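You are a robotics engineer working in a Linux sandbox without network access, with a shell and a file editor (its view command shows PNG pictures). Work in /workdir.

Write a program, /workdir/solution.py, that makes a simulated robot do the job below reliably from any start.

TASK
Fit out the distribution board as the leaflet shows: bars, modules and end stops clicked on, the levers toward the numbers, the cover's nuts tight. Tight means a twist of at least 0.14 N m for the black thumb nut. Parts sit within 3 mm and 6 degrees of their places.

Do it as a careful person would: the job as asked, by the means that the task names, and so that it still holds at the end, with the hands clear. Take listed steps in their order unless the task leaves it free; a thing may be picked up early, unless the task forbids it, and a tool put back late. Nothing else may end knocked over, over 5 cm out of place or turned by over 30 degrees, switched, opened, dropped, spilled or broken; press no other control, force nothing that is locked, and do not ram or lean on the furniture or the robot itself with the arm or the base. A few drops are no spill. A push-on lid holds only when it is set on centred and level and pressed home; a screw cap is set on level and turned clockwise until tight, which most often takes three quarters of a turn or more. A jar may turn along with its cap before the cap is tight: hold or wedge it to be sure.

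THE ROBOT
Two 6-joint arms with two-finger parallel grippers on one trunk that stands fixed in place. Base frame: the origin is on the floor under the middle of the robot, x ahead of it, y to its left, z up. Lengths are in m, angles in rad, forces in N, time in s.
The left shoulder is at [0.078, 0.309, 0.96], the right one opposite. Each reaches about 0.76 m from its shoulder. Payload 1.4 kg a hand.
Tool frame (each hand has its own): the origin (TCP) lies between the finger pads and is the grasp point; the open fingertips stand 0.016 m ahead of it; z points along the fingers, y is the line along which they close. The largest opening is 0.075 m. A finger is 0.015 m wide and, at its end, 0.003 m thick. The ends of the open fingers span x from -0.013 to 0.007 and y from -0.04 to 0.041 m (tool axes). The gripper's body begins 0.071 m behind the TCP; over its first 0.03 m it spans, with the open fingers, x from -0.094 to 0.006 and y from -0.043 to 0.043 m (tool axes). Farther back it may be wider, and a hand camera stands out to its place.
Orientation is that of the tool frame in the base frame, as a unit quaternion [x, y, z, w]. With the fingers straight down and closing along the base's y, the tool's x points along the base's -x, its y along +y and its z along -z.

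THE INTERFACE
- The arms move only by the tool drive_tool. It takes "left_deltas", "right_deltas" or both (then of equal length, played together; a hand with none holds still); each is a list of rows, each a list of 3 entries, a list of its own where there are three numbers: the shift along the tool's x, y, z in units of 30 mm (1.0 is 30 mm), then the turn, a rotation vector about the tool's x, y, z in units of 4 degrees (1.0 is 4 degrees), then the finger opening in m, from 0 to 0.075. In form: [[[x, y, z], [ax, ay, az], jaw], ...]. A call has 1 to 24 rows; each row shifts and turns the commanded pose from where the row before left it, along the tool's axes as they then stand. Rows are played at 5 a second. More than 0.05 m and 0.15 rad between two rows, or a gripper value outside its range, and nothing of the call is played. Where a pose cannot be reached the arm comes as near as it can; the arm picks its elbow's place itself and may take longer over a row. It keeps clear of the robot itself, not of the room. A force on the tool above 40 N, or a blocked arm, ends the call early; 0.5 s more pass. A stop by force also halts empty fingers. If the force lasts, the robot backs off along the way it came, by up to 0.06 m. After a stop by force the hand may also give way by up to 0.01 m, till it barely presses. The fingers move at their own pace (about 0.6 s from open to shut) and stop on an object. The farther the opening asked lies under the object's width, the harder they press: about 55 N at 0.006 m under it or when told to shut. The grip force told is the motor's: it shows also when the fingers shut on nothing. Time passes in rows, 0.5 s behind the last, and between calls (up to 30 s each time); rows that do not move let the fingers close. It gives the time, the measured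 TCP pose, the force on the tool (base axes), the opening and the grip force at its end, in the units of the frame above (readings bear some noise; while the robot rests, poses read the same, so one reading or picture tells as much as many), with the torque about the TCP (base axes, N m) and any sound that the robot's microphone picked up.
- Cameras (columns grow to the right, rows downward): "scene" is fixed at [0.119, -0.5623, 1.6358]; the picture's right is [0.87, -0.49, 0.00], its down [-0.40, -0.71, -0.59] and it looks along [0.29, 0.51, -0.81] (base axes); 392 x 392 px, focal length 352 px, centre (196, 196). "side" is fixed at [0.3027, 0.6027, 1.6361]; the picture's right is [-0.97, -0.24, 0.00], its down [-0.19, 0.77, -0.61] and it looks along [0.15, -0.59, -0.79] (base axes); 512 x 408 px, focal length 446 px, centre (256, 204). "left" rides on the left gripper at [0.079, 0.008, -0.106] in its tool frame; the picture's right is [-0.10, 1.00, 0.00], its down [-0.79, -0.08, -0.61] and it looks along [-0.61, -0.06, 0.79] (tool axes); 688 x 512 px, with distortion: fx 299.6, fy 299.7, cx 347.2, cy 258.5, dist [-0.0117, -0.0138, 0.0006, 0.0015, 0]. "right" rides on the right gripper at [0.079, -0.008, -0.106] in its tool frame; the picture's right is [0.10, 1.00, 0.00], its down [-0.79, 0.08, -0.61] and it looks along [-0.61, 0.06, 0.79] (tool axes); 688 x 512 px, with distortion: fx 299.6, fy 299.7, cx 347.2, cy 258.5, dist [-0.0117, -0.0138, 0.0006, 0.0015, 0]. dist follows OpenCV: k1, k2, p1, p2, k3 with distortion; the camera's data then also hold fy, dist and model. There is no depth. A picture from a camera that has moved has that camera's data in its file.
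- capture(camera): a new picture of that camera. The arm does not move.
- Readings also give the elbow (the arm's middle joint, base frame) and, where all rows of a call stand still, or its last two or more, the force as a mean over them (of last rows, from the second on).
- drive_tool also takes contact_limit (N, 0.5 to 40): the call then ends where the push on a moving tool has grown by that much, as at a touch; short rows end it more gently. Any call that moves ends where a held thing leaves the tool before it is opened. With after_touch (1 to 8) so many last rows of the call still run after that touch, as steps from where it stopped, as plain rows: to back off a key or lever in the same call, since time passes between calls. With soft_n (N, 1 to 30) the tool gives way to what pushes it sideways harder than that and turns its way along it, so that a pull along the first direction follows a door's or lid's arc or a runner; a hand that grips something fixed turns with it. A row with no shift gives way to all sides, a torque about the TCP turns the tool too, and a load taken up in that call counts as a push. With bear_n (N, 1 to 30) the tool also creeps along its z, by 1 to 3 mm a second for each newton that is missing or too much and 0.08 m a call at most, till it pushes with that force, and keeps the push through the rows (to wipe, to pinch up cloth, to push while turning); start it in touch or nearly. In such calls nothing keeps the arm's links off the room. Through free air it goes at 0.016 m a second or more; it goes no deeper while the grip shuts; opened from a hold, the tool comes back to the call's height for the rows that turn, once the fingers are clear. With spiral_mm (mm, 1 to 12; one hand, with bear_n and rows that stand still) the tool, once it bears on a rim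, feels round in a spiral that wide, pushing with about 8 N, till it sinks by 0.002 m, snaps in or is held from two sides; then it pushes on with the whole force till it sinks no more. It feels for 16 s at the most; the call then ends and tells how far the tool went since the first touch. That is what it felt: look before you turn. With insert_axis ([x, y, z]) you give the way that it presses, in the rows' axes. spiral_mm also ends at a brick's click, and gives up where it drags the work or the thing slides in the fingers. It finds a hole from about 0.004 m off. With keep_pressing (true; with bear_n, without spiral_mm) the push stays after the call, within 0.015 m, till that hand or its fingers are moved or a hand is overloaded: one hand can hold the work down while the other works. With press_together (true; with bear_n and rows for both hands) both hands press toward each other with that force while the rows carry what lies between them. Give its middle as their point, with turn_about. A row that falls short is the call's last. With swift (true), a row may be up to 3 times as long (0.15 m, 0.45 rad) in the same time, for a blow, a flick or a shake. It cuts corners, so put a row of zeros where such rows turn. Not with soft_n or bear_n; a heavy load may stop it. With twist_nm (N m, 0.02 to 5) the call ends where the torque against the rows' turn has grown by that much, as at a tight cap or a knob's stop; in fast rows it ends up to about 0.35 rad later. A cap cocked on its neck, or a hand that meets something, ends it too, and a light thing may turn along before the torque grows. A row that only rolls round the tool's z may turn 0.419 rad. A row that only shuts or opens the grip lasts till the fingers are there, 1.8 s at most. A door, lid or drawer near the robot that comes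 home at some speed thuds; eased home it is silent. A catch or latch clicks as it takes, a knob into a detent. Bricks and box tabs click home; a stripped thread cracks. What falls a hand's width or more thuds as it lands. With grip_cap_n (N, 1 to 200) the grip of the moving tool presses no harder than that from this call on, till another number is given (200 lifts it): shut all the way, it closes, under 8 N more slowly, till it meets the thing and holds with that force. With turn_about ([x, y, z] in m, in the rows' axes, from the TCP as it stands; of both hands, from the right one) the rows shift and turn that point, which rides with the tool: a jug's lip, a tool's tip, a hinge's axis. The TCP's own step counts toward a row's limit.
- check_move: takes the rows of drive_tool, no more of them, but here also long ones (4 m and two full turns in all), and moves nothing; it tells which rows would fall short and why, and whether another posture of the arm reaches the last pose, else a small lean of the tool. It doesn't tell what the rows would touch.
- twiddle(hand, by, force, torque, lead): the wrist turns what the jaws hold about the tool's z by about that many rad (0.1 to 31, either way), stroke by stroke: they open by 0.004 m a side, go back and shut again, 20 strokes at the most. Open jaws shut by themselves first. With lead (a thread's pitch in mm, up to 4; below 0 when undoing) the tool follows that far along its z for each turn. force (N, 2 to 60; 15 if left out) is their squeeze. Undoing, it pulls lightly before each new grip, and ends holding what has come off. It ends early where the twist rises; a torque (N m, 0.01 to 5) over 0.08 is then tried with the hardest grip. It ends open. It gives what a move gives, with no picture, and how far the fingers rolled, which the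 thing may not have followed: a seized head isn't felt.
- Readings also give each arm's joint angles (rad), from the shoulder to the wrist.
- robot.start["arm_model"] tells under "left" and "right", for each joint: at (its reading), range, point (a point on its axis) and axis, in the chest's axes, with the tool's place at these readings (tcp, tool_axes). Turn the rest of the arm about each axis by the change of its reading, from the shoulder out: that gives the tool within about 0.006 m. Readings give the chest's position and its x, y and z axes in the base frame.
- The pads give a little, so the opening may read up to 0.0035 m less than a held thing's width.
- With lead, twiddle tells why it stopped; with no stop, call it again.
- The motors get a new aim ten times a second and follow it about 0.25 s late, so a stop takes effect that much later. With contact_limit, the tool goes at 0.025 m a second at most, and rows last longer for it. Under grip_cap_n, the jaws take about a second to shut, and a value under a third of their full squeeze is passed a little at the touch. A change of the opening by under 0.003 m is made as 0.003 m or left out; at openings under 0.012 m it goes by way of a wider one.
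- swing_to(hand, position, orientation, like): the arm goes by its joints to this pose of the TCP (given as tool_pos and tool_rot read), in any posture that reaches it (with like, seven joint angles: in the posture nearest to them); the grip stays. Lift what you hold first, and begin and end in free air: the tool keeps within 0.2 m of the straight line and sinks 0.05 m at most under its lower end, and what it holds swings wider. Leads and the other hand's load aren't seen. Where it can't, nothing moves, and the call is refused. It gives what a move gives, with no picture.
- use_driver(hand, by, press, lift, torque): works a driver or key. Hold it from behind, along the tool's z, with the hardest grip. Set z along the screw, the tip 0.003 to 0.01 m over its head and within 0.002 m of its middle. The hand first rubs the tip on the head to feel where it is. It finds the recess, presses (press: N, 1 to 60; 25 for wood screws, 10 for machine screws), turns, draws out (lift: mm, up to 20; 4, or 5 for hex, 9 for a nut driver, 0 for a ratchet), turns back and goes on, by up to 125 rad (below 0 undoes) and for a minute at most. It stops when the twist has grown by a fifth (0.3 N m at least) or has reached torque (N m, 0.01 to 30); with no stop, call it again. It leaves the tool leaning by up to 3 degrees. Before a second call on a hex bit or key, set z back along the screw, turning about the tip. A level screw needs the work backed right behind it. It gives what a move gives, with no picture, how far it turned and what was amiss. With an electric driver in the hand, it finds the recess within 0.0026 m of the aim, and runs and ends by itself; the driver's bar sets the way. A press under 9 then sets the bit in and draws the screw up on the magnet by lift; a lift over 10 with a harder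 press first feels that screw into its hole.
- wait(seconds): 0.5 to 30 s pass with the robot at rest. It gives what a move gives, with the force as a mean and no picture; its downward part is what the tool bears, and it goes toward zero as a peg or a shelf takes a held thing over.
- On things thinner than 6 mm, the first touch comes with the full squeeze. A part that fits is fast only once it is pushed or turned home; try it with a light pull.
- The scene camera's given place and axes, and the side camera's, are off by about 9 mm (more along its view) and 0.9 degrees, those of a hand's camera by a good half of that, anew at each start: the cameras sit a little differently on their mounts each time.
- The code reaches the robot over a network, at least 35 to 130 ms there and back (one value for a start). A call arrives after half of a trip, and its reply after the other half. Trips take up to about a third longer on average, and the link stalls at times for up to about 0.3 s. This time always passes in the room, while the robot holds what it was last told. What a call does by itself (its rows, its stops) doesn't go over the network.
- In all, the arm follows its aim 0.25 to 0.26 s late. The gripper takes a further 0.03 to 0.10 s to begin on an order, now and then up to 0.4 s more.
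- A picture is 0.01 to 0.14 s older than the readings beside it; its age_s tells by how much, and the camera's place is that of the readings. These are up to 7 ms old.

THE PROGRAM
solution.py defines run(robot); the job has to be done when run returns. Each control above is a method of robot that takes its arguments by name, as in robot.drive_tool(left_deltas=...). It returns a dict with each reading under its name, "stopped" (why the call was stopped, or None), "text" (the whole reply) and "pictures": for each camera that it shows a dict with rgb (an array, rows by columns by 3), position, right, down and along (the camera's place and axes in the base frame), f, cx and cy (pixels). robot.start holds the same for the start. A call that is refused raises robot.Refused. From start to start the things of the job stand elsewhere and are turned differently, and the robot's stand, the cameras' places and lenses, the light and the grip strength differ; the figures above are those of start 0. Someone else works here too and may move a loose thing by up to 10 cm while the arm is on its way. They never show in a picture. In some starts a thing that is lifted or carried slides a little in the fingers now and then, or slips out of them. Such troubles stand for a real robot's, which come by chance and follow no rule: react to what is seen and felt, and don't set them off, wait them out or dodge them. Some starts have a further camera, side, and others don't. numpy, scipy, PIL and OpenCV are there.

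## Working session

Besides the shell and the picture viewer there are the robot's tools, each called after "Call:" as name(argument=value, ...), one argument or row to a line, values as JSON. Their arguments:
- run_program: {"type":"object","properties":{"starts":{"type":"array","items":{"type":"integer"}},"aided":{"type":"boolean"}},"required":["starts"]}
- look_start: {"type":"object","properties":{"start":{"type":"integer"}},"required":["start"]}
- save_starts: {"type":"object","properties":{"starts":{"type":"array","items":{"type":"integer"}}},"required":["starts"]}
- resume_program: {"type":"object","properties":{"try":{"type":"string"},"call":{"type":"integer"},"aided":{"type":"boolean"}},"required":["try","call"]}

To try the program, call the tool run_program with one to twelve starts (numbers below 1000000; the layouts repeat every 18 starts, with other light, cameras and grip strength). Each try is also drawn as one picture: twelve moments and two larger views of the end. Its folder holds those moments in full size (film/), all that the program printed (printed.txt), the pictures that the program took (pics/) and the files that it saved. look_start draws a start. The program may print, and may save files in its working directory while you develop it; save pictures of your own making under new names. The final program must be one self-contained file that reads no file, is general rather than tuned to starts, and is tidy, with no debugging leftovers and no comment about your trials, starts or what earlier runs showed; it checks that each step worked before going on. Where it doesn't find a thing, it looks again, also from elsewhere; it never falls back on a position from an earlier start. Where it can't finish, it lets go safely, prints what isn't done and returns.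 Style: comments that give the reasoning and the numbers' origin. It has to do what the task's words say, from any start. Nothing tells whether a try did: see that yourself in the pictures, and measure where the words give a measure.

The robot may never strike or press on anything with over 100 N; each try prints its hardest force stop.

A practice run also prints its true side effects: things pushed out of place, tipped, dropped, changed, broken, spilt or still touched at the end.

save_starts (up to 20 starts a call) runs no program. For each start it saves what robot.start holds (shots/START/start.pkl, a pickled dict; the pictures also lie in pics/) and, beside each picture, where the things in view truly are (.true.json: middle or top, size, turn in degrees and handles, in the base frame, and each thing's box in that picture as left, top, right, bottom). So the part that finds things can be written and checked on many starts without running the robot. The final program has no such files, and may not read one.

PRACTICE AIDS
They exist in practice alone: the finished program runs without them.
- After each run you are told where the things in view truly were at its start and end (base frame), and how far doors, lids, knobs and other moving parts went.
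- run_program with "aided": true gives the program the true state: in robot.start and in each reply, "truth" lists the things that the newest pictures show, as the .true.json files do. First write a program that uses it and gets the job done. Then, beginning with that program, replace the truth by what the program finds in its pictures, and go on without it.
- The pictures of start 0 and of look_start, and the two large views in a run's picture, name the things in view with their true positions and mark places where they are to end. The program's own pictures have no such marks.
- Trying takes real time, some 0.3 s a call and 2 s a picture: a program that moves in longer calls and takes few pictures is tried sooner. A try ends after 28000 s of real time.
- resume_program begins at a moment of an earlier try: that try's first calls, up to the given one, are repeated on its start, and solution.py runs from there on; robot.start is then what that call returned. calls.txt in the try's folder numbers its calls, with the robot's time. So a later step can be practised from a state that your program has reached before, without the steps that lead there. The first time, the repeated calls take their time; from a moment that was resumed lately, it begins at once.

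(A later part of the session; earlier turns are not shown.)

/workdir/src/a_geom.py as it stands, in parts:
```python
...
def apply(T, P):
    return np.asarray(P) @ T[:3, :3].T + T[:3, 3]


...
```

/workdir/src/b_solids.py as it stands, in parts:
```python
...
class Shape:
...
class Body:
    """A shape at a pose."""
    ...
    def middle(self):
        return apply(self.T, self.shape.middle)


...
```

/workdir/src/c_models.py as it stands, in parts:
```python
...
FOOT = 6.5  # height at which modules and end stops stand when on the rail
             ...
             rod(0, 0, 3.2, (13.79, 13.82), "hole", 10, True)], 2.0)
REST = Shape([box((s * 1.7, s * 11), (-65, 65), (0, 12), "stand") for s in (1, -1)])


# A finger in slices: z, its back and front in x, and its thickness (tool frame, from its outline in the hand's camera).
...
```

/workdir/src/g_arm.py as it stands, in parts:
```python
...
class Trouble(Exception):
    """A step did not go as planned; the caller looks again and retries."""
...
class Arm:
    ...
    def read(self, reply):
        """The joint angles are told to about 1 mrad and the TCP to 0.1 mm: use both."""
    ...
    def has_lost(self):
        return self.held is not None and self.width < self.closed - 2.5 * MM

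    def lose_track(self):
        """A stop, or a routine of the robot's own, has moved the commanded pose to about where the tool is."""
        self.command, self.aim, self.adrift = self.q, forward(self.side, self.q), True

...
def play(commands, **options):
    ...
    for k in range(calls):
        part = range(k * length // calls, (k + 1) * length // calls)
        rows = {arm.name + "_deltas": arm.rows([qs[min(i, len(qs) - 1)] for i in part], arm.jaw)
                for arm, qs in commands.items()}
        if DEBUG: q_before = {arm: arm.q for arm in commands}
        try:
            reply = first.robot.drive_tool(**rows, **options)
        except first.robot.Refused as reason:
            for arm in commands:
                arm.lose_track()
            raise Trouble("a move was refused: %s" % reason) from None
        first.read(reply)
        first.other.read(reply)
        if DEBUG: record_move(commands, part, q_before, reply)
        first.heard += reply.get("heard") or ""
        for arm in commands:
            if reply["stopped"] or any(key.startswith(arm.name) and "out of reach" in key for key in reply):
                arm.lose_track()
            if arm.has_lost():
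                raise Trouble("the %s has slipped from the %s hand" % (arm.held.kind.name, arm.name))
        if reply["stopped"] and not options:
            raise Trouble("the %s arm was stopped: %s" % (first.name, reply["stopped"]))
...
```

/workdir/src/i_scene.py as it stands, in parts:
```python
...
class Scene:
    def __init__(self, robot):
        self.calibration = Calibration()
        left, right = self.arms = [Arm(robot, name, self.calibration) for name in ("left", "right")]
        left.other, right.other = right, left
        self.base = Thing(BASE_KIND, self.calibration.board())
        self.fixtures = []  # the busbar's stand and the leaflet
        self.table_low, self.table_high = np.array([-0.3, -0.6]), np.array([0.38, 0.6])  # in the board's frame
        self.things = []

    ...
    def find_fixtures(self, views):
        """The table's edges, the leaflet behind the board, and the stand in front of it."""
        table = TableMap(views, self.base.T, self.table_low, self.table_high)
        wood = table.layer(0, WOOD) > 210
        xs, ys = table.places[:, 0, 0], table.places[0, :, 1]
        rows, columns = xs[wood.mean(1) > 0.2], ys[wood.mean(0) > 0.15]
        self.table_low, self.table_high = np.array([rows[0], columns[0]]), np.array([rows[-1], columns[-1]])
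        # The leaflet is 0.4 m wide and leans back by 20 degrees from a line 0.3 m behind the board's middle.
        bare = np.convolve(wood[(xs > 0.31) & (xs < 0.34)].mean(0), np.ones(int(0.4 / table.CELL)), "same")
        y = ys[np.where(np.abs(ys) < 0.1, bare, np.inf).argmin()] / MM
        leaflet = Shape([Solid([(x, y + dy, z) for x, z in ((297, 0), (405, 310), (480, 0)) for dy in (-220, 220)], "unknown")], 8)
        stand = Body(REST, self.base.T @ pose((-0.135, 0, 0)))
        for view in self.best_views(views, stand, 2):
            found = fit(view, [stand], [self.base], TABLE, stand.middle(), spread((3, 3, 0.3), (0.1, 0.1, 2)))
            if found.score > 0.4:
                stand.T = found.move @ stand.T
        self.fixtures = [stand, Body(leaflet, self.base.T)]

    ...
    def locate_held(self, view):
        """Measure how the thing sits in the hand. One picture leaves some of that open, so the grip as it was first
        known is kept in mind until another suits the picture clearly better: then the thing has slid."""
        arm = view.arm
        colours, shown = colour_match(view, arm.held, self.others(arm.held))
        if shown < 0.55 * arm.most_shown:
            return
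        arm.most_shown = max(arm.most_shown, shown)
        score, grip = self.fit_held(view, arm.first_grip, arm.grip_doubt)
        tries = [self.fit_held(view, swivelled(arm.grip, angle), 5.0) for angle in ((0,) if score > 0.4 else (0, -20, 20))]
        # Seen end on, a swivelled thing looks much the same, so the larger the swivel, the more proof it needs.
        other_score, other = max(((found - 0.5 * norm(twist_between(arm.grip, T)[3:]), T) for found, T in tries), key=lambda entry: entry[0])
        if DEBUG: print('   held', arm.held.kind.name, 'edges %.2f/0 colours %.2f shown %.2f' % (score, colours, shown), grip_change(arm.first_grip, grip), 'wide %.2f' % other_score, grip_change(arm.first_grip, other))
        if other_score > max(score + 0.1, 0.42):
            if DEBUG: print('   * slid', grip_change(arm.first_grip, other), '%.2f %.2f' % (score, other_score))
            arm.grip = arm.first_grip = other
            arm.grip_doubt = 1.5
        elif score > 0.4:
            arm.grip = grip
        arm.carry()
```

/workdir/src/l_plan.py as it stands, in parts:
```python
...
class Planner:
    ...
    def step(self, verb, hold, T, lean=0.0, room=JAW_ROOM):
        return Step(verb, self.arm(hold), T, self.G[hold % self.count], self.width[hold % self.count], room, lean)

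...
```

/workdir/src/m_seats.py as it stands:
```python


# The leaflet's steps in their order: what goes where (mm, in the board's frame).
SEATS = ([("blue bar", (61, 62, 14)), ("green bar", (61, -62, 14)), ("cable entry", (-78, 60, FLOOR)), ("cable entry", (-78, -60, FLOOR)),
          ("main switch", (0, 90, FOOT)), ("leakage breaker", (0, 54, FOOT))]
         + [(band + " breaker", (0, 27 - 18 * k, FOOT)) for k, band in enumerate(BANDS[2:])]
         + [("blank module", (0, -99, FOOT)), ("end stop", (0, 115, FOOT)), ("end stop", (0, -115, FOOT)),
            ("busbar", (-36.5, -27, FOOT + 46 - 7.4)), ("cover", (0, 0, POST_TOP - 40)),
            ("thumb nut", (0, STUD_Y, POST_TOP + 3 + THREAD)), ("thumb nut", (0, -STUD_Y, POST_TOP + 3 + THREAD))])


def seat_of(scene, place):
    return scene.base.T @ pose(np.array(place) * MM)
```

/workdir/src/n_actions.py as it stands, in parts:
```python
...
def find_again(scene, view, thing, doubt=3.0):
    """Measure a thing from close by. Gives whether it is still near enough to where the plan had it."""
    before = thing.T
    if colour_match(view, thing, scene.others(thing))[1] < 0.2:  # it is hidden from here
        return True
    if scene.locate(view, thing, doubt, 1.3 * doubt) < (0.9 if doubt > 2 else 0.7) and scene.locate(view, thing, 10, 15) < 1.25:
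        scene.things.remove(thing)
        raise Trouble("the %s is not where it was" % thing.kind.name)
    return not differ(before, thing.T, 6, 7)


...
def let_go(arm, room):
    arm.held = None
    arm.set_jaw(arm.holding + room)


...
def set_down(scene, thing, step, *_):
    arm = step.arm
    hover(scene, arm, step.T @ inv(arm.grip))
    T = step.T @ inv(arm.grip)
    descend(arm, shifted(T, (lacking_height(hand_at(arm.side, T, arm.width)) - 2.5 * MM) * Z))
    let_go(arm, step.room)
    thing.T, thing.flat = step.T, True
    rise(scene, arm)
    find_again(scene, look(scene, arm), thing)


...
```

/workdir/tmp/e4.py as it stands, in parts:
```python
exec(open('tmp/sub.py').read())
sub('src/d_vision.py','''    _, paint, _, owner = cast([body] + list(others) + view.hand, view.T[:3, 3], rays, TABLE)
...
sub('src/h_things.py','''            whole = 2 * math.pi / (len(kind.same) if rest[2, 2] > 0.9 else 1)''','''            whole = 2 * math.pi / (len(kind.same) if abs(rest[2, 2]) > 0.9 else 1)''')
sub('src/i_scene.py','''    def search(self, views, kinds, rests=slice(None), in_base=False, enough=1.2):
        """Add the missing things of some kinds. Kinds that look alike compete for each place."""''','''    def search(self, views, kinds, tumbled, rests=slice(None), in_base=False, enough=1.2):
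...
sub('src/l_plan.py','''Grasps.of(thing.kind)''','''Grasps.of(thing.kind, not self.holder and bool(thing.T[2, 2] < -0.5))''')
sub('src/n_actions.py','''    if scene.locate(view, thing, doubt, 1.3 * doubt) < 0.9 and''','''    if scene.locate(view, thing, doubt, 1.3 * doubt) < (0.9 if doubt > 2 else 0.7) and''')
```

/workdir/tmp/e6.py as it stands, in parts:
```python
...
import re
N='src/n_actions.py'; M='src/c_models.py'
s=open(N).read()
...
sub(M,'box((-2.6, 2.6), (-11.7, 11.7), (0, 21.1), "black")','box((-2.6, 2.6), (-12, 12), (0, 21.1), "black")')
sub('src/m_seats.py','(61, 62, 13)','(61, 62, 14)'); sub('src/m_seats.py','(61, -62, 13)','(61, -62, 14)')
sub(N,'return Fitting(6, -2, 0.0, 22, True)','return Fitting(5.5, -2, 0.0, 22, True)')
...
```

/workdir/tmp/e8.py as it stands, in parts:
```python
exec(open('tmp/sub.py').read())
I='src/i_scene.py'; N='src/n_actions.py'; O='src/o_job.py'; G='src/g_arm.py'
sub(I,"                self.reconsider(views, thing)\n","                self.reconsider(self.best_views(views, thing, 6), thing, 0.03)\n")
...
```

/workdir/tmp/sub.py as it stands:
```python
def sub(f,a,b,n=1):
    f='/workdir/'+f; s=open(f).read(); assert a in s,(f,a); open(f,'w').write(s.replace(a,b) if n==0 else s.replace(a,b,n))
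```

```bash
cd /workdir && cat src/a_geom.py src/f_calibration.py
```

```text
import contextlib
import itertools
import math
from collections import namedtuple

import cv2
import numpy as np
from scipy.spatial import ConvexHull
from scipy.spatial.distance import cdist
from scipy.spatial.transform import Rotation

cv2.setNumThreads(1)
MM = 1e-3
DEG = math.pi / 180
X, Y, Z = np.eye(3)


# ---------------------------------------------------------------------------
# Poses (4 x 4 matrices). A twist is [shift, rotation vector] about a pivot.
# ---------------------------------------------------------------------------
def rx(a):
    c, s = math.cos(a), math.sin(a)
    return np.array([[1.0, 0, 0], [0, c, -s], [0, s, c]])


def ry(a):
    c, s = math.cos(a), math.sin(a)
    return np.array([[c, 0, s], [0, 1.0, 0], [-s, 0, c]])


def rz(a):
    c, s = math.cos(a), math.sin(a)
    return np.array([[c, -s, 0], [s, c, 0], [0, 0, 1.0]])


def skew(v):
    return np.array([[0, -v[2], v[1]], [v[2], 0, -v[0]], [-v[1], v[0], 0.0]])


def cross(a, b):
    return np.array([a[1] * b[2] - a[2] * b[1], a[2] * b[0] - a[0] * b[2], a[0] * b[1] - a[1] * b[0]])


def norm(v):
    return math.sqrt(float(np.dot(v, v)))


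def unit(v):
    return np.asarray(v, float) / max(norm(v), 1e-12)


def rot(v):
    a = norm(v)
    if a < 1e-12:
        return np.eye(3)
    k = skew(np.asarray(v) / a)
    return np.eye(3) + math.sin(a) * k + (1 - math.cos(a)) * k @ k


def rotvec(R):
    v = 0.5 * np.array([R[2, 1] - R[1, 2], R[0, 2] - R[2, 0], R[1, 0] - R[0, 1]])
    s, c = norm(v), 0.5 * (np.trace(R) - 1)
    if c < -0.9:
        return Rotation.from_matrix(R).as_rotvec()
    return v * (math.atan2(s, c) / s) if s > 1e-12 else v


def pose(p=(0, 0, 0), R=None):
    T = np.eye(4)
    T[:3, 3] = p
    if R is not None:
        T[:3, :3] = R
    return T


def inv(T):
    return pose(-T[:3, :3].T @ T[:3, 3], T[:3, :3].T)


def apply(T, P):
    return np.asarray(P) @ T[:3, :3].T + T[:3, 3]


def shifted(T, d):
    return pose(T[:3, 3] + d, T[:3, :3])


def twisted(T, twist, pivot=None):
    pivot = T[:3, 3] if pivot is None else pivot
    Q = rot(twist[3:])
    return pose(pivot + Q @ (T[:3, 3] - pivot) + twist[:3], Q @ T[:3, :3])


def twist_between(A, B):
    """The twist about A's origin that takes A to B."""
    return np.concatenate([B[:3, 3] - A[:3, 3], rotvec(B[:3, :3] @ A[:3, :3].T)])


def blend(A, B, s):
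    return twisted(A, s * twist_between(A, B))


def frame(y, z):
    """The rotation with the given y and z axes."""
    return np.column_stack([cross(y, z), y, z])


def heading(T, axis=0):
    return math.atan2(T[1, axis], T[0, axis])


# ---------------------------------------------------------------------------
# Where the hands truly are. The motors' readings are off by degrees, so a
# Kalman filter learns each arm's errors, and the board's place, from pictures.
# ---------------------------------------------------------------------------
class Calibration:
    # For each arm: joint zeros (6), sag of three joints under the hand's weight (3), the twist of the shoulder (6)
    # and of the tool (6), and a remainder (6) that holds only near the posture in which it was seen.
    ARM_SPREAD = np.concatenate([[0.035] * 6, [0.04, 0.06, 0.08], [4 * MM] * 3, [0.012] * 3, [1.5 * MM] * 3, [0.01] * 3,
                                 [0.7 * MM] * 3, [0.003] * 3])
    PART = {1: slice(3, 30), -1: slice(30, 57)}
    REMAINDER_REACH = 0.5  # rad of joint travel over which the remainder fades

    def __init__(self):
        # The state begins with the board's x, y and heading: somewhere in front of the robot, facing it.
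        self.x = np.concatenate([[0.5], np.zeros(56)])
        self.P = np.diag(np.concatenate([[0.08, 0.15, 0.2], self.ARM_SPREAD, self.ARM_SPREAD]) ** 2)
        self.first_x, self.first_P = self.x.copy(), self.P.copy()
        self.seen_at = {1: np.zeros(6), -1: np.zeros(6)}

    def board(self):
        return pose((self.x[0], self.x[1], TABLE_Z), rz(self.x[2]))

    def zeros(self, side):
        """The usual gap between the motors' readings and the true angles: zeros, and sag at a middling reach."""
        x = self.x[self.PART[side]]
        return x[:6] + np.concatenate([[0], x[6:9] * (0.4, 0.25, 0.03), [0, 0]])

    def fading(self, side, q):
        return math.exp(-0.5 * (norm(q - self.seen_at[side]) / self.REMAINDER_REACH) ** 2)

    def tool(self, side, q, x=None):
        """The true pose of the tool at these motor angles."""
        x = self.x[self.PART[side]] if x is None else x
        T, points, axes = chain(side, q)
        levers = np.cross(axes[1:4], apply(T, (-0.04, 0, -0.11)) - points[1:4]) @ -Z
        T = forward(side, q + x[:6] + np.concatenate([[0], x[6:9] * levers, [0, 0]]))
        T = twisted(T, x[9:15], shoulder(side)) @ pose(x[15:18], rot(x[18:21]))
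        return twisted(T, x[21:] * self.fading(side, q))

    def rough_motors(self, side, T):
        """Motor angles and room for a stack of true poses, good to a few millimetres."""
        stand = twisted(np.eye(4), self.x[self.PART[side]][9:15], shoulder(side))
        return inverse(side, inv(stand) @ T, self.zeros(side))

    def motors(self, side, T):
        """The motor angles that put the tool truly there, and the room left to the limits."""
        aim = T
        for _ in range(4):
            q, room = self.rough_motors(side, aim)
            miss = T @ inv(self.tool(side, q))
            if room < -0.1 or norm(apply(miss, T[:3, 3]) - T[:3, 3]) < 0.02 * MM:
                break
            aim = miss @ aim
        return q, room

    def move_to(self, side, q):
        """Let the remainder fade before a picture from a new posture is used."""
        keep, last = self.fading(side, q), np.arange(57)[self.PART[side]][21:]
        self.x[last] *= keep
        self.P[last] *= keep
        self.P[:, last] *= keep
        self.P[last, last] += (1 - keep ** 2) * self.ARM_SPREAD[21:] ** 2 + (0.1 * self.ARM_SPREAD[21:]) ** 2
        self.seen_at[side] = q

    def sensitivity(self, side, q, pivot):
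        """How the hand twists about the pivot with each unknown."""
        x = self.x[self.PART[side]]
        T = self.tool(side, q)
        H = np.zeros((6, 57))
        H[:, self.PART[side]] = np.array([twist_between(T, self.tool(side, q, x + 1e-6 * e)) for e in np.eye(27)]).T / 1e-6
        H[:3] -= skew(pivot - T[:3, 3]) @ H[3:]
        return H

    def board_sensitivity(self, pivot):
        H = np.zeros((6, 57))
        H[0, 0] = H[1, 1] = H[5, 2] = 1
        H[:3, 2] = cross(Z, pivot - self.board()[:3, 3])
        return H

    def learn(self, H, prior, twist, covariance):
        """Take over what a fit found, which began from the prior H P H' plus the doubt about the thing itself."""
        gain = self.P @ H.T @ np.linalg.inv(prior)
        self.x += gain @ twist
        self.P -= gain @ (prior - covariance) @ gain.T
        self.P = (self.P + self.P.T) / 2

    def refit(self, sightings):
        """Begin afresh from sightings of the board: (side, motor angles, its pose in the tool frame, covariance).

        While the errors are still degrees, the filter's straight-line updates mislead it; solving for all at once does not.
        """
        remainders = np.r_[24:30, 51:57]
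        self.x[remainders] = 0
        for _ in range(4):
            A = np.linalg.inv(self.first_P)
            b = A @ (self.first_x - self.x)
            pivot = self.board()[:3, 3]
            for side, q, seen, covariance in sightings:
                self.seen_at[side] = q
                H = self.board_sensitivity(pivot) - self.sensitivity(side, q, pivot)
                local = H[:, remainders]
                W = np.linalg.inv(covariance + local @ self.first_P[np.ix_(remainders, remainders)] @ local.T)
                H[:, remainders] = 0
                miss = twist_between(self.board(), self.tool(side, q) @ seen)
                A, b = A + H.T @ W @ H, b + H.T @ W @ miss
            self.P = np.linalg.inv(A)
            self.x += self.P @ b

    def fix_board(self):
        """From now on places count from where the board is believed to stand; the doubt passes to the arms."""
        self.P -= self.P[:, :3] @ np.linalg.solve(self.P[:3, :3], self.P[:3])
```

```bash
cd /workdir && cp -r src backup/src_05 && cat > tmp/e1.py <<'EOF'
exec(open('tmp/sub.py').read())
# platform
sub('src/c_models.py','''REST = Shape([box((s * 1.7, s * 11), (-65, 65), (0, 12), "stand") for s in (1, -1)])
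''','''REST = Shape([box((s * 1.7, s * 11), (-65, 65), (0, 12), "stand") for s in (1, -1)])
PLATFORM = Shape([box((0, 185), (-600, 600), (700, 865), "unknown")], 8)  # under the arms, in the base frame, with a margin
''')
sub('src/i_scene.py','self.fixtures = [stand, Body(leaflet, self.base.T)]','self.fixtures = [stand, Body(leaflet, self.base.T), Body(PLATFORM, np.eye(4))]')
sub('src/i_scene.py',"# the busbar's stand and the leaflet","# the busbar's stand, the leaflet and the robot's own platform")
sub('src/g_arm.py','''        for arm in commands:
            if reply["stopped"] or any(key.startswith(arm.name) and "out of reach" in key for key in reply):
                arm.lose_track()
            if arm.has_lost():
                raise Trouble("the %s has slipped from the %s hand" % (arm.held.kind.name, arm.name))
''','''        short = [arm for arm in commands if any(key.startswith(arm.name) and "out of reach" in key for key in reply)]
        for arm in commands if reply["stopped"] else short:
            arm.lose_track()
        for arm in commands:
            if arm.has_lost():
                raise Trouble("the %s has slipped from the %s hand" % (arm.held.kind.name, arm.name))
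        if short:
            raise Trouble("the %s arm fell short" % short[0].name)
''')
sub('src/n_actions.py','''    let_go(arm, step.room)
    thing.T, thing.flat = step.T, True
''','''    if thing.middle()[2] - apply(step.T, thing.shape.middle)[2] > MOST_DROP + 6 * MM:
        raise Trouble("the %s does not get down to the table" % thing.kind.name)
    let_go(arm, step.room)
    thing.T, thing.flat = step.T, True
''')
sub('src/m_seats.py','(0, 115, FOOT)','(0, 113, FOOT)')
sub('src/m_seats.py','(0, -115, FOOT)','(0, -113, FOOT)')
sub('src/n_actions.py','< (0.9 if doubt > 2 else 0.7) and','< (0.9 if doubt > 2 else 0.45) and')
sub('src/i_scene.py','if other_score > max(score + 0.1, 0.42):','if other_score > max(score + 0.1, 0.42) and shown > 0.85 * arm.most_shown:')
EOF
python tmp/e1.py; grep -h "out of reach" runs/041*/log.txt | cut -c1-260 | head -8; grep -h -c "slid" runs/041*/log.txt; grep -h -B1 "slid" runs/041*/log.txt | cut -c1-200 | head -60
```

```text
   [call 618 drive_tool] None {'left hand out of reach, approached as far as the arm can': 'row 8 (row 8: the arm would meet the other arm; short by 0.019 m and 0.07 rad)', 'the right forearm leant on something, up to 5 N': ''}
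   [call 230 drive_tool] None {'right hand out of reach, approached as far as the arm can': "row 12 (row 12: the arm would meet the robot's body; short by 0.011 m and 0.0 rad)"}
   [call 232 drive_tool] None {'right hand out of reach, approached as far as the arm can': "row 1 (row 1: the arm would meet the robot's body; short by 0.005 m and 0.035 rad)"}
   [call 407 drive_tool] None {'right hand out of reach, approached as far as the arm can': "row 3 (row 3: the arm would meet the robot's body; short by 0.004 m and 0.0 rad)"}
   [call 409 drive_tool] None {'right hand out of reach, approached as far as the arm can': "row 1 (row 1: the arm would meet the robot's body; short by 0.007 m and 0.0 rad)"}
   [call 413 drive_tool] None {'right hand out of reach, approached as far as the arm can': "row 5 (row 5: the arm would meet the robot's body; short by 0.008 m and 0.0 rad)"}
   [call 415 drive_tool] None {'right hand out of reach, approached as far as the arm can': "row 1 (row 1: the arm would meet the robot's body; short by 0.009 m and 0.017 rad)"}
   [call 419 drive_tool] None {'right hand out of reach, approached as far as the arm can': "row 4 (row 4: the arm would meet the robot's body; short by 0.007 m and 0.0 rad)"}
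0
0
4
1
0
0
0
18
   held end stop edges 0.30/0 colours 0.75 shown 0.63 [ 0.2 -0.2  0.1][ 0.1  0.  -0.1] wide 0.62 [-2.5 -0.2 -4.5][-0.4  3.5 -0. ]
   * slid [-2.5 -0.2 -4.5][-0.4  3.5 -0. ] 0.30 0.62
--
   held end stop edges 0.21/0 colours 0.74 shown 0.72 [ 0. -0.  0.][-0.  -0.1  0. ] wide 0.57 [ 9.  -0.4 -1.6][0.8 5.9 0.1]
   * slid [ 9.  -0.4 -1.6][0.8 5.9 0.1] 0.21 0.57
--
   held end stop edges 0.38/0 colours 0.51 shown 0.98 [-0.1 -0.4 -0.2][ 0.   0.2 -0.2] wide 0.68 [-5.4  0.1  2.5][ -0.1 -11.5  -0.4]
   * slid [-5.4  0.1  2.5][ -0.1 -11.5  -0.4] 0.38 0.68
--
   held busbar edges 0.57/0 colours 0.74 shown 0.89 [-0.1 -0.  -0.5][ 0.2 -3.9  0.1] wide 0.67 [-0.  -0.1 -0.6][-0.1 -3.8  0.1]
   * slid [-0.  -0.1 -0.6][-0.1 -3.8  0.1] 0.57 0.67
--
   held blue bar edges 0.64/0 colours 0.79 shown 0.99 [-0.1 -0.2  0.1][-0.4 -0.8 -0.1] wide 0.76 [ 1.6 -0.2  2.8][-0.8  3.4  0.2]
   * slid [ 1.6 -0.2  2.8][-0.8  3.4  0.2] 0.64 0.76
--
   held end stop edges 0.52/0 colours 0.34 shown 0.97 [-0.2 -0.1 -0.4][-0.   0.4  0.1] wide 0.65 [ 0.2  0.7 -1.4][ 1.3  0.1 -0.1]
   * slid [ 0.2  0.7 -1.4][ 1.3  0.1 -0.1] 0.52 0.65
--
   held end stop edges 0.51/0 colours 0.81 shown 0.83 [-0.5 -0.  -0.2][ 0.2  0.3 -0.3] wide 0.95 [ 7.7 -0.2  4.5][ 0.4 -2.  -0.6]
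   * slid [ 7.7 -0.2  4.5][ 0.4 -2.  -0.6] 0.51 0.95
--
   held end stop edges 0.57/0 colours 0.66 shown 1.00 [ 0.1 -0.   0.1][ 0.1 -0.  -0.1] wide 0.96 [-9.1 -0.  -2.8][-0.2  2.1 -0.1]
   * slid [-9.1 -0.  -2.8][-0.2  2.1 -0.1] 0.57 0.96
--
   held end stop edges 0.57/0 colours 0.82 shown 0.79 [-0.1 -0.  -0.1][-0.   0.1  0. ] wide 0.96 [ 8.1 -0.   4.7][-0.1 -2.5  0. ]
   * slid [ 8.1 -0.   4.7][-0.1 -2.5  0. ] 0.57 0.96
--
   held end stop edges 0.56/0 colours 0.66 shown 1.00 [0.1 0.  0.1][ 0.1 -0.1 -0.1] wide 0.92 [-8.3 -0.  -4.2][0.1 2.4 0.1]
   * slid [-8.3 -0.  -4.2][0.1 2.4 0.1] 0.56 0.92
--
   held end stop edges 0.39/0 colours 0.84 shown 0.59 [-0.1  0.  -0. ][-0.  0.  0.] wide 0.64 [ -5.6  -0.  -10.2][-0.1 -2.5  0. ]
   * slid [ -5.6  -0.  -10.2][-0.1 -2.5  0. ] 0.39 0.64
--
   held end stop edges 0.16/0 colours 0.25 shown 0.97 [-0.  0.  0.][-0.  -0.2  0. ] wide 0.92 [ 5.8 -0.   9.1][-0.1  0.2 -0.2]
   * slid [ 5.8 -0.   9.1][-0.1  0.2 -0.2] 0.16 0.92
--
   held end stop edges 0.54/0 colours 0.82 shown 0.75 [ 0. -0.  0.][ 0.   0.2 -0.1] wide 0.95 [ 8.1 -0.   4.8][-0.1 -2.6  0.1]
   * slid [ 8.1 -0.   4.8][-0.1 -2.6  0.1] 0.54 0.95
--
   held end stop edges 0.45/0 colours 0.65 shown 1.00 [ 0.1 -0.   0.1][ 0.1 -0.1 -0.2] wide 0.87 [-8.3 -0.  -3.7][-0.2  3.2 -0.3]
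   * slid [-8.3 -0.  -3.7][-0.2  3.2 -0.3] 0.45 0.87
--
   held end stop edges 0.51/0 colours 0.80 shown 0.91 [-0.1 -0.  -0. ][ 0.   0.1 -0.1] wide 0.95 [ 8.  -0.   4.7][-0.1 -3.   0.1]
   * slid [ 8.  -0.   4.7][-0.1 -3.   0.1] 0.51 0.95
--
   held end stop edges 0.59/0 colours 0.68 shown 1.00 [0.2 0.  0.1][ 0.1 -0.1 -0.2] wide 0.94 [-8.1  0.  -4.2][ 0.2  2.9 -0.2]
   * slid [-8.1  0.  -4.2][ 0.2  2.9 -0.2] 0.59 0.94
--
   held end stop edges 0.52/0 colours 0.82 shown 0.75 [-0.2 -0.  -0. ][-0.   0.3  0.1] wide 0.79 [7.7 0.  5. ][-0.2 -3.   0.3]
   * slid [7.7 0.  5. ][-0.2 -3.   0.3] 0.52 0.79
--
   held end stop edges 0.47/0 colours 0.64 shown 1.00 [0.1 0.  0. ][ 0.1 -0.1 -0.2] wide 0.88 [-8.1  0.  -4.4][-0.2  3.1 -0.3]
   * slid [-8.1  0.  -4.4][-0.2  3.1 -0.3] 0.47 0.88
--
   held end stop edges 0.48/0 colours 0.81 shown 0.83 [-0.1 -0.  -0. ][ 0.   0.1 -0.1] wide 0.95 [ 8.  -0.   4.6][-0.1 -2.9  0.1]
   * slid [ 8.  -0.   4.6][-0.1 -2.9  0.1] 0.48 0.95
--
   held end stop edges 0.59/0 colours 0.67 shown 1.00 [0.1 0.  0.1][ 0.1 -0.1 -0.1] wide 0.95 [-8.1 -0.  -4.3][ 0.3  2.8 -0.2]
   * slid [-8.1 -0.  -4.3][ 0.3  2.8 -0.2] 0.59 0.95
--
```

```bash
cd /workdir && grep -c slid runs/041*/log.txt; f=$(grep -l "8.1 -0.   4.7" runs/041*/log.txt); echo $f; grep -n -A60 "===== 15" $f | grep -v -E 'alike|settle|anchor' | cut -c1-170 | head -60
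```

```text
runs/041_start0/log.txt:0
runs/041_start17/log.txt:0
runs/041_start2/log.txt:4
runs/041_start3/log.txt:1
runs/041_start5/log.txt:0
runs/041_start6/log.txt:0
runs/041_start8/log.txt:0
runs/041_start9/log.txt:18
runs/041_start9/log.txt
736:===== 15 end stop
737-STATE p15 at call 628 t 902.8
738-STATE a628 at call 628 t 902.8
739-PLAN end stop piR10/48 ofR64/48 taL45/10 seL20/10 piR20/48 fiR20/48 3.5 t=903 call 628 cpu 165
741-   [look 631 right]
742-   locate end stop edges 0.90/120 colours 0.71 shown 1.00 [ 1.364  1.342 -0.8  ] [ 0.148 -0.017 -0.006]
744-   [look 633 right]
745-   locate end stop edges 0.88/141 colours 0.66 shown 1.00 [0.043 0.116 0.012] [-0.011 -0.007  0.153]
746-   closed 47.0 on 48.0 miss [ 1.25  -0.425  1.146]
748-   held end stop edges 0.92/0 colours 0.73 shown 0.98 [-0.2  0.1 -0.2][ 0.1  0.3 -0.1] wide 0.90 [-0.2  0.1 -0.2][0.4 0.4 0.1]
749-   [look 638 right]
750-STATE a638 at call 638 t 917.6
751-PLAN end stop ofR54/48 taL48/10 seL30/10 piR20/48 fiR20/48 3.2 t=918 call 638 cpu 168
753-   held end stop edges 0.87/0 colours 0.78 shown 0.98 [-0.2  0.1 -0.2][-0.   0.2  0. ] wide 0.86 [-0.2  0.1 -0.2][0.  0.3 0. ]
754-   [look 640 right]
756-   [look 642 left]
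757-   locate end stop edges 0.70/69 colours 0.86 shown 0.68 [ 0.892 -3.156 -1.46 ] [-1.142  0.034 -1.043]
759-   [look 644 left]
760-   locate end stop edges 0.78/67 colours 0.77 shown 0.66 [0.028 0.25  0.32 ] [ 0.417 -0.116 -0.239]
761-   closed 9.2 on 10.0 miss [-0.267 -0.452 -0.056]
763-   held end stop edges 0.82/0 colours 0.86 shown 0.97 [-0.  0. -0.][0. 0. 0.] wide 0.82 [0. 0. 0.][0.1 0.1 0.1]
764-   [look 653 left]
765-STATE a653 at call 653 t 939.8
766-PLAN end stop seL30/10 piR20/48 fiR20/48 1.7 t=940 call 653 cpu 172
768-   held end stop edges 0.83/0 colours 0.75 shown 0.96 [ 0.1 -0.2  0.1][ 0.  -0.2 -0.2] wide 0.83 [ 0.2  0.  -0. ][-0.1 -1.4 -0.5]
769-   [look 655 left]
771-   [look 659 left]
772-   locate end stop edges 0.79/107 colours 0.82 shown 1.00 [1.226 0.151 0.166] [0.03  0.07  0.124]
773-STATE a659 at call 659 t 951.9
774-PLAN end stop piR20/48 fiR20/48 0.6 t=952 call 659 cpu 174
776-   [look 662 right]
777-   locate end stop edges 0.91/55 colours 0.69 shown 1.00 [ 1.412  3.197 -0.156] [ 0.022 -0.024  0.205]
779-   [look 664 right]
780-   locate end stop edges 0.88/83 colours 0.71 shown 1.00 [ 0.187 -0.17  -0.208] [ 0.028 -0.028 -0.636]
781-   closed 47.0 on 48.0 miss [-0.867  1.423  0.143]
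783-   held end stop edges 0.91/0 colours 0.73 shown 0.99 [-0.4 -0.2 -0. ][ 0.2  0.1 -0.2] wide 0.95 [-0.7  0.1  0.4][ 0.5  0.7 -0.5]
784-   [look 669 right]
785-STATE a669 at call 669 t 967.7
786-PLAN end stop fiR20/48 0.5 t=968 call 669 cpu 176
788-   held end stop edges 0.74/0 colours 0.76 shown 0.99 [-0.2 -0.2  0.1][ 0.2  1.1 -0.2] wide 0.76 [-0.7 -0.3  0.9][ 1.2  1.7 -0.2]
789-   [look 671 right]
792-   held end stop edges 0.51/0 colours 0.81 shown 0.83 [-0.5 -0.  -0.2][ 0.2  0.3 -0.3] wide 0.95 [ 7.7 -0.2  4.5][ 0.4 -2.  -0.6]
793-   * slid [ 7.7 -0.2  4.5][ 0.4 -2.  -0.6] 0.51 0.95
794-   [look 676 right]
795-STATE a677 at call 677 t 980.5
796-PLAN end stop fiR22/48 0.3 t=980 call 677 cpu 178
```

```bash
cd /workdir && python dev/looks.py 041_start9 671 676 z && cat src/d_vision.py
```

```text
# ---------------------------------------------------------------------------
# Fitting shapes to the edges of a picture
# ---------------------------------------------------------------------------
# Steps of log colour are split into brightness and two hues. Shadows and wood
# grain change mostly the brightness, so the hues count for more.
TO_FEATURES = np.array([[1 / 3, 1 / 3, 1 / 3], [1.6, -1.6, 0], [0.8, 0.8, -1.6]])
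DARK = 14.0  # grey levels added before taking logarithms, about the grain of a dark patch


class View:
    """A picture with the camera's lens and its believed pose."""

    def __init__(self, picture, T):
        self.rgb = np.asarray(picture["rgb"])
        self.smooth = cv2.GaussianBlur(self.rgb.astype(np.float32), (0, 0), 0.7)
        self.f = np.array([picture["f"], picture.get("fy", picture["f"])], float)
        # The given centre counts from the picture's corner, pixel indices from the first pixel's middle.
        self.centre = np.array([picture["cx"], picture["cy"]], float) - 0.5
        self.k = np.array(picture.get("dist", np.zeros(5)), float)
        self.size = np.array(self.rgb.shape[1::-1])
        self.T = T
        self.hand = []  # bodies that ride with the camera
        self.chances = None

    def distort(self, xy):
        x, y, k = xy[..., 0], xy[..., 1], self.k
        r2 = np.minimum(x * x + y * y, 4.0)
        s = 1 + r2 * (k[0] + r2 * (k[1] + r2 * k[4]))
        return np.stack([x * s + 2 * k[2] * x * y + k[3] * (r2 + 2 * x * x),
                         y * s + k[2] * (r2 + 2 * y * y) + 2 * k[3] * x * y], -1)

    def project(self, P):
        Q = (P - self.T[:3, 3]) @ self.T[:3, :3]
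        return self.distort(Q[..., :2] / np.maximum(Q[..., 2:], 1e-3)) * self.f + self.centre

    def rays(self, uv):
        goal = (np.asarray(uv, float) - self.centre) / self.f
        xy = goal.copy()
        for _ in range(5):
            xy += goal - self.distort(xy)
        d = np.concatenate([xy, np.ones(xy.shape[:-1] + (1,))], -1) @ self.T[:3, :3].T
        return d / np.linalg.norm(d, axis=-1, keepdims=True)

    def inside(self, uv, border=3):
        return ((uv >= border) & (uv <= self.size - 1 - border)).all(-1)

    def sample(self, uv, image=None):
        uv = np.asarray(uv, np.float32)
        return cv2.remap(self.smooth if image is None else image, uv[..., 0], uv[..., 1], cv2.INTER_LINEAR,
                         borderMode=cv2.BORDER_REPLICATE)


class Edges:
    """The samples of some bodies' edges that should show in a view, with the colour step expected at each."""

    def __init__(self, view, bodies, others, table, limit=450):
        P = np.vstack([apply(b.T, b.shape.points) for b in bodies])
        tangent = np.vstack([b.shape.tangents @ b.T[:3, :3].T for b in bodies])
        self.index = np.arange(len(P))
        eye = view.T[:3, 3]
        ray = P - eye
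        reach = np.linalg.norm(ray, axis=1)
        ray /= reach[:, None]
        side = np.cross(ray, tangent)
        sine = np.linalg.norm(side, axis=1)
        keep = np.nonzero(view.inside(view.project(P), 5) & (sine > 0.25) & (ray @ view.T[:3, 2] > 0.3))[0]
        if len(keep) > 4 * limit:
            keep = keep[np.random.default_rng(0).permutation(len(keep))[:4 * limit]]
        P, tangent, ray, reach, side = P[keep], tangent[keep], ray[keep], reach[keep], side[keep] / sine[keep, None]
        n = len(P)
        # Look half a pixel to either side of each sample.
        both = np.vstack([ray - side * 0.5 / view.f[0], ray + side * 0.5 / view.f[0]])
        dist, paint, normal, owner = cast(list(bodies) + list(others) + view.hand, eye, both, table)
        dist, paint, owner = dist.reshape(2, n), paint.reshape(2, n), owner.reshape(2, n)
        normal = normal.reshape(2, n, 3)
        slack = 1.0 * MM + 0.006 * reach
        mine = (owner >= 0) & (owner < len(bodies)) & (np.abs(dist - reach) < slack)
        visible = mine.any(0) & (dist.min(0) > reach - slack) & (paint != PAINT["unknown"]).all(0)
        # Light comes mostly from above, so tops are brighter than sides.
        shade = 0.68 + 0.32 * (normal @ table[:3, 2])
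        look = np.log(PALETTE[paint] * shade[..., None] + DARK) @ TO_FEATURES.T
        step = look[1] - look[0]
        same = paint[0] == paint[1]
        corner = (np.einsum("ij,ij->i", normal[0], normal[1]) < 0.6) | (np.abs(dist[0] - dist[1]) > 3 * slack)
        size = np.linalg.norm(step, axis=1)
        # Where only the lighting tells two faces apart, or one is shiny, either may be the brighter.
        shiny = np.isin(paint, [PAINT["rail"], PAINT["steel"]]).any(0) & (paint != PAINT["slot"]).all(0)
        # The same goes for an outline against the room beyond the table.
        room = ((owner < 0) & (dist > reach + 0.35)).any(0)
        self.unsigned = (size < 0.2) | shiny & (np.linalg.norm(step[:, 1:], axis=1) < 0.3) | room
        step[self.unsigned] = (0.15, 0, 0)
        chosen = np.nonzero(visible & (~same | corner & (paint[0] != PAINT["finger"])))[0]
        if len(chosen) > limit:
            chosen = chosen[np.random.default_rng(0).permutation(len(chosen))[:limit]]
        self.index, self.unsigned, self.step = keep[chosen], self.unsigned[chosen], step[chosen]
        self.P, self.side, self.tangent = P[chosen], side[chosen], tangent[chosen]
        self.paint = paint[:, chosen]
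        self.size = np.linalg.norm(self.step, axis=1)
        self.weight = np.where((same[chosen] | self.unsigned) & ~room[chosen], 0.4, 1.0)

    def __len__(self):
        return len(self.P)

    def in_picture(self, view, P):
        """Pixels of the samples, the edges' normals there and pixels per metre across them."""
        uv = view.project(P)
        along = view.project(P + 1e-4 * self.tangent) - uv
        along /= np.linalg.norm(along, axis=1, keepdims=True) + 1e-12
        normal = np.stack([-along[:, 1], along[:, 0]], 1)
        gain = np.einsum("ij,ij->i", view.project(P + 1e-4 * self.side) - uv, normal) / 1e-4
        return uv, normal * np.sign(gain)[:, None], np.abs(gain)

    def strength(self, change):
        """How well measured steps of log colour (samples along the first axis) agree with the expected ones, -1 to 1."""
        shape = (len(self),) + (1,) * (change.ndim - 2)
        direction = (self.step / self.size[:, None]) @ TO_FEATURES
        s = np.einsum("i...k,ik->i...", change, direction.astype(np.float32))
        s = np.where(self.unsigned.reshape(shape), np.abs(s), s)
        return s / (np.abs(s) + (0.06 + 0.22 * self.size).reshape(shape))

    def measure(self, view, P, span):
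        """Look across each edge for the step: offsets in pixels, their strengths, and the pixels per metre."""
        uv, normal, gain = self.in_picture(view, P)
        offsets = np.arange(-math.ceil(span) - 2, math.ceil(span) + 2.01, 0.5)
        line = uv[:, None] + offsets[:, None] * normal[:, None]
        along = normal[:, None, ::-1] * (1.1, -1.1)
        colour = (view.sample(line) + view.sample(line + along) + view.sample(line - along)) / 3
        logs = np.log(colour + DARK)
        score = self.strength(logs[:, 6:] - logs[:, :-6])
        offsets = offsets[3:-3]
        peak = (score[:, 1:-1] >= score[:, :-2]) & (score[:, 1:-1] > score[:, 2:])
        k = np.where(peak, score[:, 1:-1] * np.exp(-0.5 * (offsets[1:-1] / (0.8 * span)) ** 2), -1).argmax(1) + 1
        rows = np.arange(len(k))
        found = np.where(peak[rows, k - 1] & view.inside(uv), np.maximum(score[rows, k], 0), 0)
        # Logarithms would pull a blurred edge toward its dark side: place it by the plain colours.
        jump = colour[rows, k + 6] - colour[rows, k]
        slope = np.einsum("ijk,ik->ij", colour[:, 2:] - colour[:, :-2], jump)
        window = k[:, None] + np.arange(0, 5)
        window = np.clip(window + (slope[rows[:, None], window].argmax(1) - 2)[:, None], 0, slope.shape[1] - 1)
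        mass = slope[rows[:, None], window]
        mass = np.maximum(mass - 0.9 * np.maximum(mass.min(1, keepdims=True), 0), 0) + 1e-9
        place = (mass * window).sum(1) / mass.sum(1)
        return offsets[0] + 0.5 * (place - 2), found, gain


class Fit:
    """A rigid correction of some bodies: the move, its covariance about the pivot, and how well the edges agree."""

    def __init__(self, twist, pivot, covariance, score, count):
        self.twist, self.move = twist, twisted(np.eye(4), twist, pivot)
        self.covariance, self.score, self.count = covariance, score, count


def coarse_search(view, edges, pivot, prior):
    """Try moves drawn from the prior, narrowing on the best; gives the twist whose edges agree best."""
    pick = np.random.default_rng(1).permutation(len(edges))[:140]
    few = object.__new__(Edges)
    few.__dict__ = {name: (value if name == "paint" else value[pick]) for name, value in edges.__dict__.items()}
    uv, normal, _ = few.in_picture(view, few.P)
    arm = few.P - pivot
    moves = [np.tile(e, (len(arm), 1)) for e in np.eye(3)] + [np.cross(e, arm) for e in np.eye(3)]
    flow = np.stack([(view.project(few.P + 1e-4 * m) - uv) / 1e-4 for m in moves], -1)
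    # Modes of the prior, scaled so that a unit of each moves the picture by one pixel.
    root = np.linalg.cholesky(prior + 1e-14 * np.eye(6))
    _, spread, modes = np.linalg.svd(flow.reshape(-1, 6) @ root / math.sqrt(len(arm)), full_matrices=False)
    basis = root @ modes.T / spread
    if spread[0] < 1.5:
        return np.zeros(6)
    rng = np.random.default_rng(2)
    best = np.zeros((1, 6))
    for width, blur, count in ((1e9, 2.0, 900), (5.0, 1.5, 500), (2.5, 1.0, 300)):
        if width > 1e8 and spread[0] < 5:
            continue
        tries = best[rng.integers(len(best), size=count)]
        tries[len(best):] += rng.normal(size=(count - len(best), 6)) * np.minimum(1.2 * spread, width)
        tries[:len(best)] = best
        at = uv[:, None] + np.einsum("ijk,nk->inj", flow @ basis, tries)
        low, high = np.clip([at.min((0, 1)) - 8, at.max((0, 1)) + 8], 0, view.size - 2).astype(int)
        logs = np.log(cv2.GaussianBlur(view.smooth[low[1]:high[1] + 2, low[0]:high[0] + 2], (0, 0), blur) + DARK)
        reach = (1.3 * blur + 0.5) * normal[:, None]
        change = view.sample(at - low + reach, logs) - view.sample(at - low - reach, logs)
        score = (few.strength(change) * view.inside(at, 1)).T @ few.weight / few.weight.sum()
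        score -= 0.01 * ((tries / spread) ** 2).sum(1)
        best = tries[np.argsort(-score)[:8]]
    return basis @ best[0]


def fit(view, bodies, others, table, pivot, prior, carry=False, start=None, search=None):
    """Move the bodies as one so that their edges match the picture.

    prior is the covariance of the twist about the pivot. The search begins at the twist `start` and is as wide as the
    covariance `search`, if these are given. With carry, the doubt lies in the camera's pose, so the other bodies and
    the table move along.
    """
    twist = np.zeros(6) if start is None else start
    information = np.linalg.inv(prior + 1e-14 * np.eye(6))
    covariance, score, edges = prior, 0.0, []
    for stage, spans in enumerate(((), (5, 3.5), (2.5, 2, 2))):
        move = twisted(np.eye(4), twist, pivot)
        around = [Body(b.shape, move @ b.T) for b in others] if carry else others
        edges = Edges(view, [Body(b.shape, move @ b.T) for b in bodies], around, move @ table if carry else table)
        if len(edges) < 8:
            return Fit(np.zeros(6), pivot, prior, 0.0, len(edges))
        if stage == 0:
            twist = twist + coarse_search(view, edges, pivot + twist[:3], prior if search is None else search)
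        home = apply(inv(move), edges.P)
        for span in spans:
            P = apply(twisted(np.eye(4), twist, pivot), home)
            offset, found, gain = edges.measure(view, P, span)
            J = np.hstack([edges.side, np.cross(P - pivot - twist[:3], edges.side)]) * gain[:, None]
            step = np.zeros(6)
            for _ in range(4):
                # Errors of 0.6 px, shared by neighbouring samples, so that many count as at most 60.
                w = edges.weight * found ** 2 / (1 + ((offset - J @ step) / (0.3 * span)) ** 2) ** 2
                w *= 2.5 / 0.6 ** 2 * min(1.0, 60 / max(w.sum() * 2.5, 1))
                covariance = np.linalg.inv(J.T @ (J * w[:, None]) + information)
                step = covariance @ (J.T @ (w * offset) - information @ twist)
            twist = twist + step
            agree = np.minimum(found / 0.5, 1) * np.exp(-0.5 * ((offset - J @ step) / 0.9) ** 2)
            score = float(agree @ edges.weight / edges.weight.sum())
    return Fit(twist, pivot, covariance, score, len(edges))


def spread(shift, turn, about=None, pivot=None):
    """Covariance of a twist about the pivot, from standard deviations (mm, degrees) of one about another point."""
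    S = np.diag(np.concatenate([np.broadcast_to(shift, 3) * MM, np.broadcast_to(turn, 3) * DEG]) ** 2)
    return S if about is None else moved_covariance(S, about, pivot)


def moved_covariance(S, about, pivot):
    A = np.eye(6)
    A[:3, 3:] = -skew(pivot - about)
    return A @ S @ A.T


# ---------------------------------------------------------------------------
# Colours
# ---------------------------------------------------------------------------
# Each family: its paints, and the mean and spread of log(red/green), log(green/blue) and log brightness,
# once the picture is balanced on the wood.
FAMILIES = {
    "wood": (("wood", "stand"), (0.28, 0.45, 4.75), (0.06, 0.09, 0.35)),
    "white": (("plastic", "paper", "rail", "steel"), (0.06, 0.09, 5.2), (0.07, 0.1, 0.4)),
    "grey": (("grey", "tab", "rib", "slot"), (0.0, -0.01, 4.6), (0.06, 0.08, 0.3)),
    "black": (("black", "charcoal", "hole", "finger"), (0.05, 0.05, 3.75), (0.12, 0.14, 0.38)),
    "red": (("red", "orange"), (1.0, 0.12, 4.5), (0.3, 0.15, 0.4)),
    "yellow": (("yellow",), (0.2, 1.0, 4.7), (0.1, 0.25, 0.5)),
    "brass": (("brass",), (0.1, 0.6, 5.2), (0.1, 0.25, 0.5)),
    "blue": (("blue",), (-0.42, -0.5, 4.6), (0.18, 0.2, 0.5)),
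    "green": (("green",), (-0.7, 0.5, 4.5), (0.28, 0.2, 0.5)),
    "copper": (("copper",), (0.64, 0.7, 4.35), (0.14, 0.2, 0.45)),
}
FAMILY = np.array([next((k for k, f in enumerate(FAMILIES.values()) if paint in f[0]), -1) for paint in COLOURS])
WOOD, WHITE, GREY, BLACK, RED, YELLOW, BRASS, BLUE, GREEN, COPPER = range(10)


def colour_chances(view):
    """For each family, a picture of how well (0 to 255) each pixel suits it."""
    if view.chances is None:
        logs = np.log(view.smooth + 6)
        look = np.dstack([logs[..., 0] - logs[..., 1], logs[..., 1] - logs[..., 2], logs.mean(2)])
        _, wood, width = FAMILIES["wood"]
        few = np.ascontiguousarray(look[::4, ::4])
        wooden = (np.abs(few - wood) < (0.18, 0.22, 1.2)).all(2)
        if wooden.sum() > 300:
            usual = np.median(few[wooden], 0)
            # The light falls unevenly: the wood round about tells how bright it is at each place.
            share = cv2.GaussianBlur(wooden.astype(np.float32), (0, 0), 7)
            light = cv2.GaussianBlur((few[..., 2] - usual[2]) * wooden, (0, 0), 7) / (share + 0.03)
            look += (wood - usual).astype(np.float32)
            look[..., 2] -= 0.8 * cv2.resize(light, tuple(view.size.tolist()))
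        chances = np.array([(1 + (((look - np.float32(mean)) / np.float32(width)) ** 2).sum(2) / 12) ** -7.5
                            * np.float32(2e-3 / np.prod(width)) for _, mean, width in FAMILIES.values()])
        chances[BRASS] *= 0.1
        chances /= chances.sum(0) + 1e-4
        # Brass mirrors its surroundings, and blur washes the colour out of narrow strips.
        chances[BRASS] += chances[YELLOW] + 0.65 * chances[[WOOD, WHITE, GREY, COPPER]].sum(0)
        for family in (BLUE, GREEN):
            chances[family] = cv2.dilate(chances[family], np.ones((3, 3), np.uint8))
        # White, grey and black differ only in brightness, which shade and sheen confuse.
        white, grey, black = chances[[WHITE, GREY, BLACK]]
        chances[[WHITE, GREY, BLACK]] = white + 0.7 * grey, grey + 0.5 * white + 0.3 * black, black + 0.6 * grey + 0.12 * white
        view.chances = (255 * chances).astype(np.uint8)
    return view.chances


def colour_match(view, body, others):
    """How well the colours in the body's outline agree with its paints (0 to 1), and how much of it shows (0 to 1)."""
    uv = view.project(apply(body.T, body.shape.corners))
    low, high = np.clip([uv.min(0), uv.max(0)], -200, view.size + 200)
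    step = max(1.0, math.sqrt(max(np.prod(high - low), 1) / 1200))
    uv = np.mgrid[low[0]:high[0]:step, low[1]:high[1]:step].reshape(2, -1).T
    if len(uv) == 0 or (body.middle() - view.T[:3, 3]) @ view.T[:3, 2] < 0.02:
        return 0.0, 0.0
    rays = view.rays(uv)
    alone = cast([body], view.T[:3, 3], rays, TABLE)[3] == 0
    uv, rays = uv[alone & view.inside(uv)], rays[alone & view.inside(uv)]
    _, paint, normal, owner = cast([body] + list(others) + view.hand, view.T[:3, 3], rays, TABLE)
    uv, family = np.round(uv[owner == 0]).astype(int), FAMILY[paint[owner == 0]]
    if len(uv) == 0:
        return 0.0, 0.0
    # A small patch of colour tells as much as a larger white face: weigh each family by the root of its area.
    weight = 1 / np.sqrt(np.bincount(family)[family])
    chances = colour_chances(view)[:, uv[:, 1], uv[:, 0]]
    # Against the light, a white or grey side may look black.
    shaded = (normal[owner == 0, 2] < 0.7) * np.select([family == WHITE, family == GREY], [0.5, 0.8])
    suits = np.maximum(chances[family, np.arange(len(uv))], shaded * chances[BLACK])
    return float(suits @ weight / weight.sum() / 255), len(uv) / alone.sum()
```

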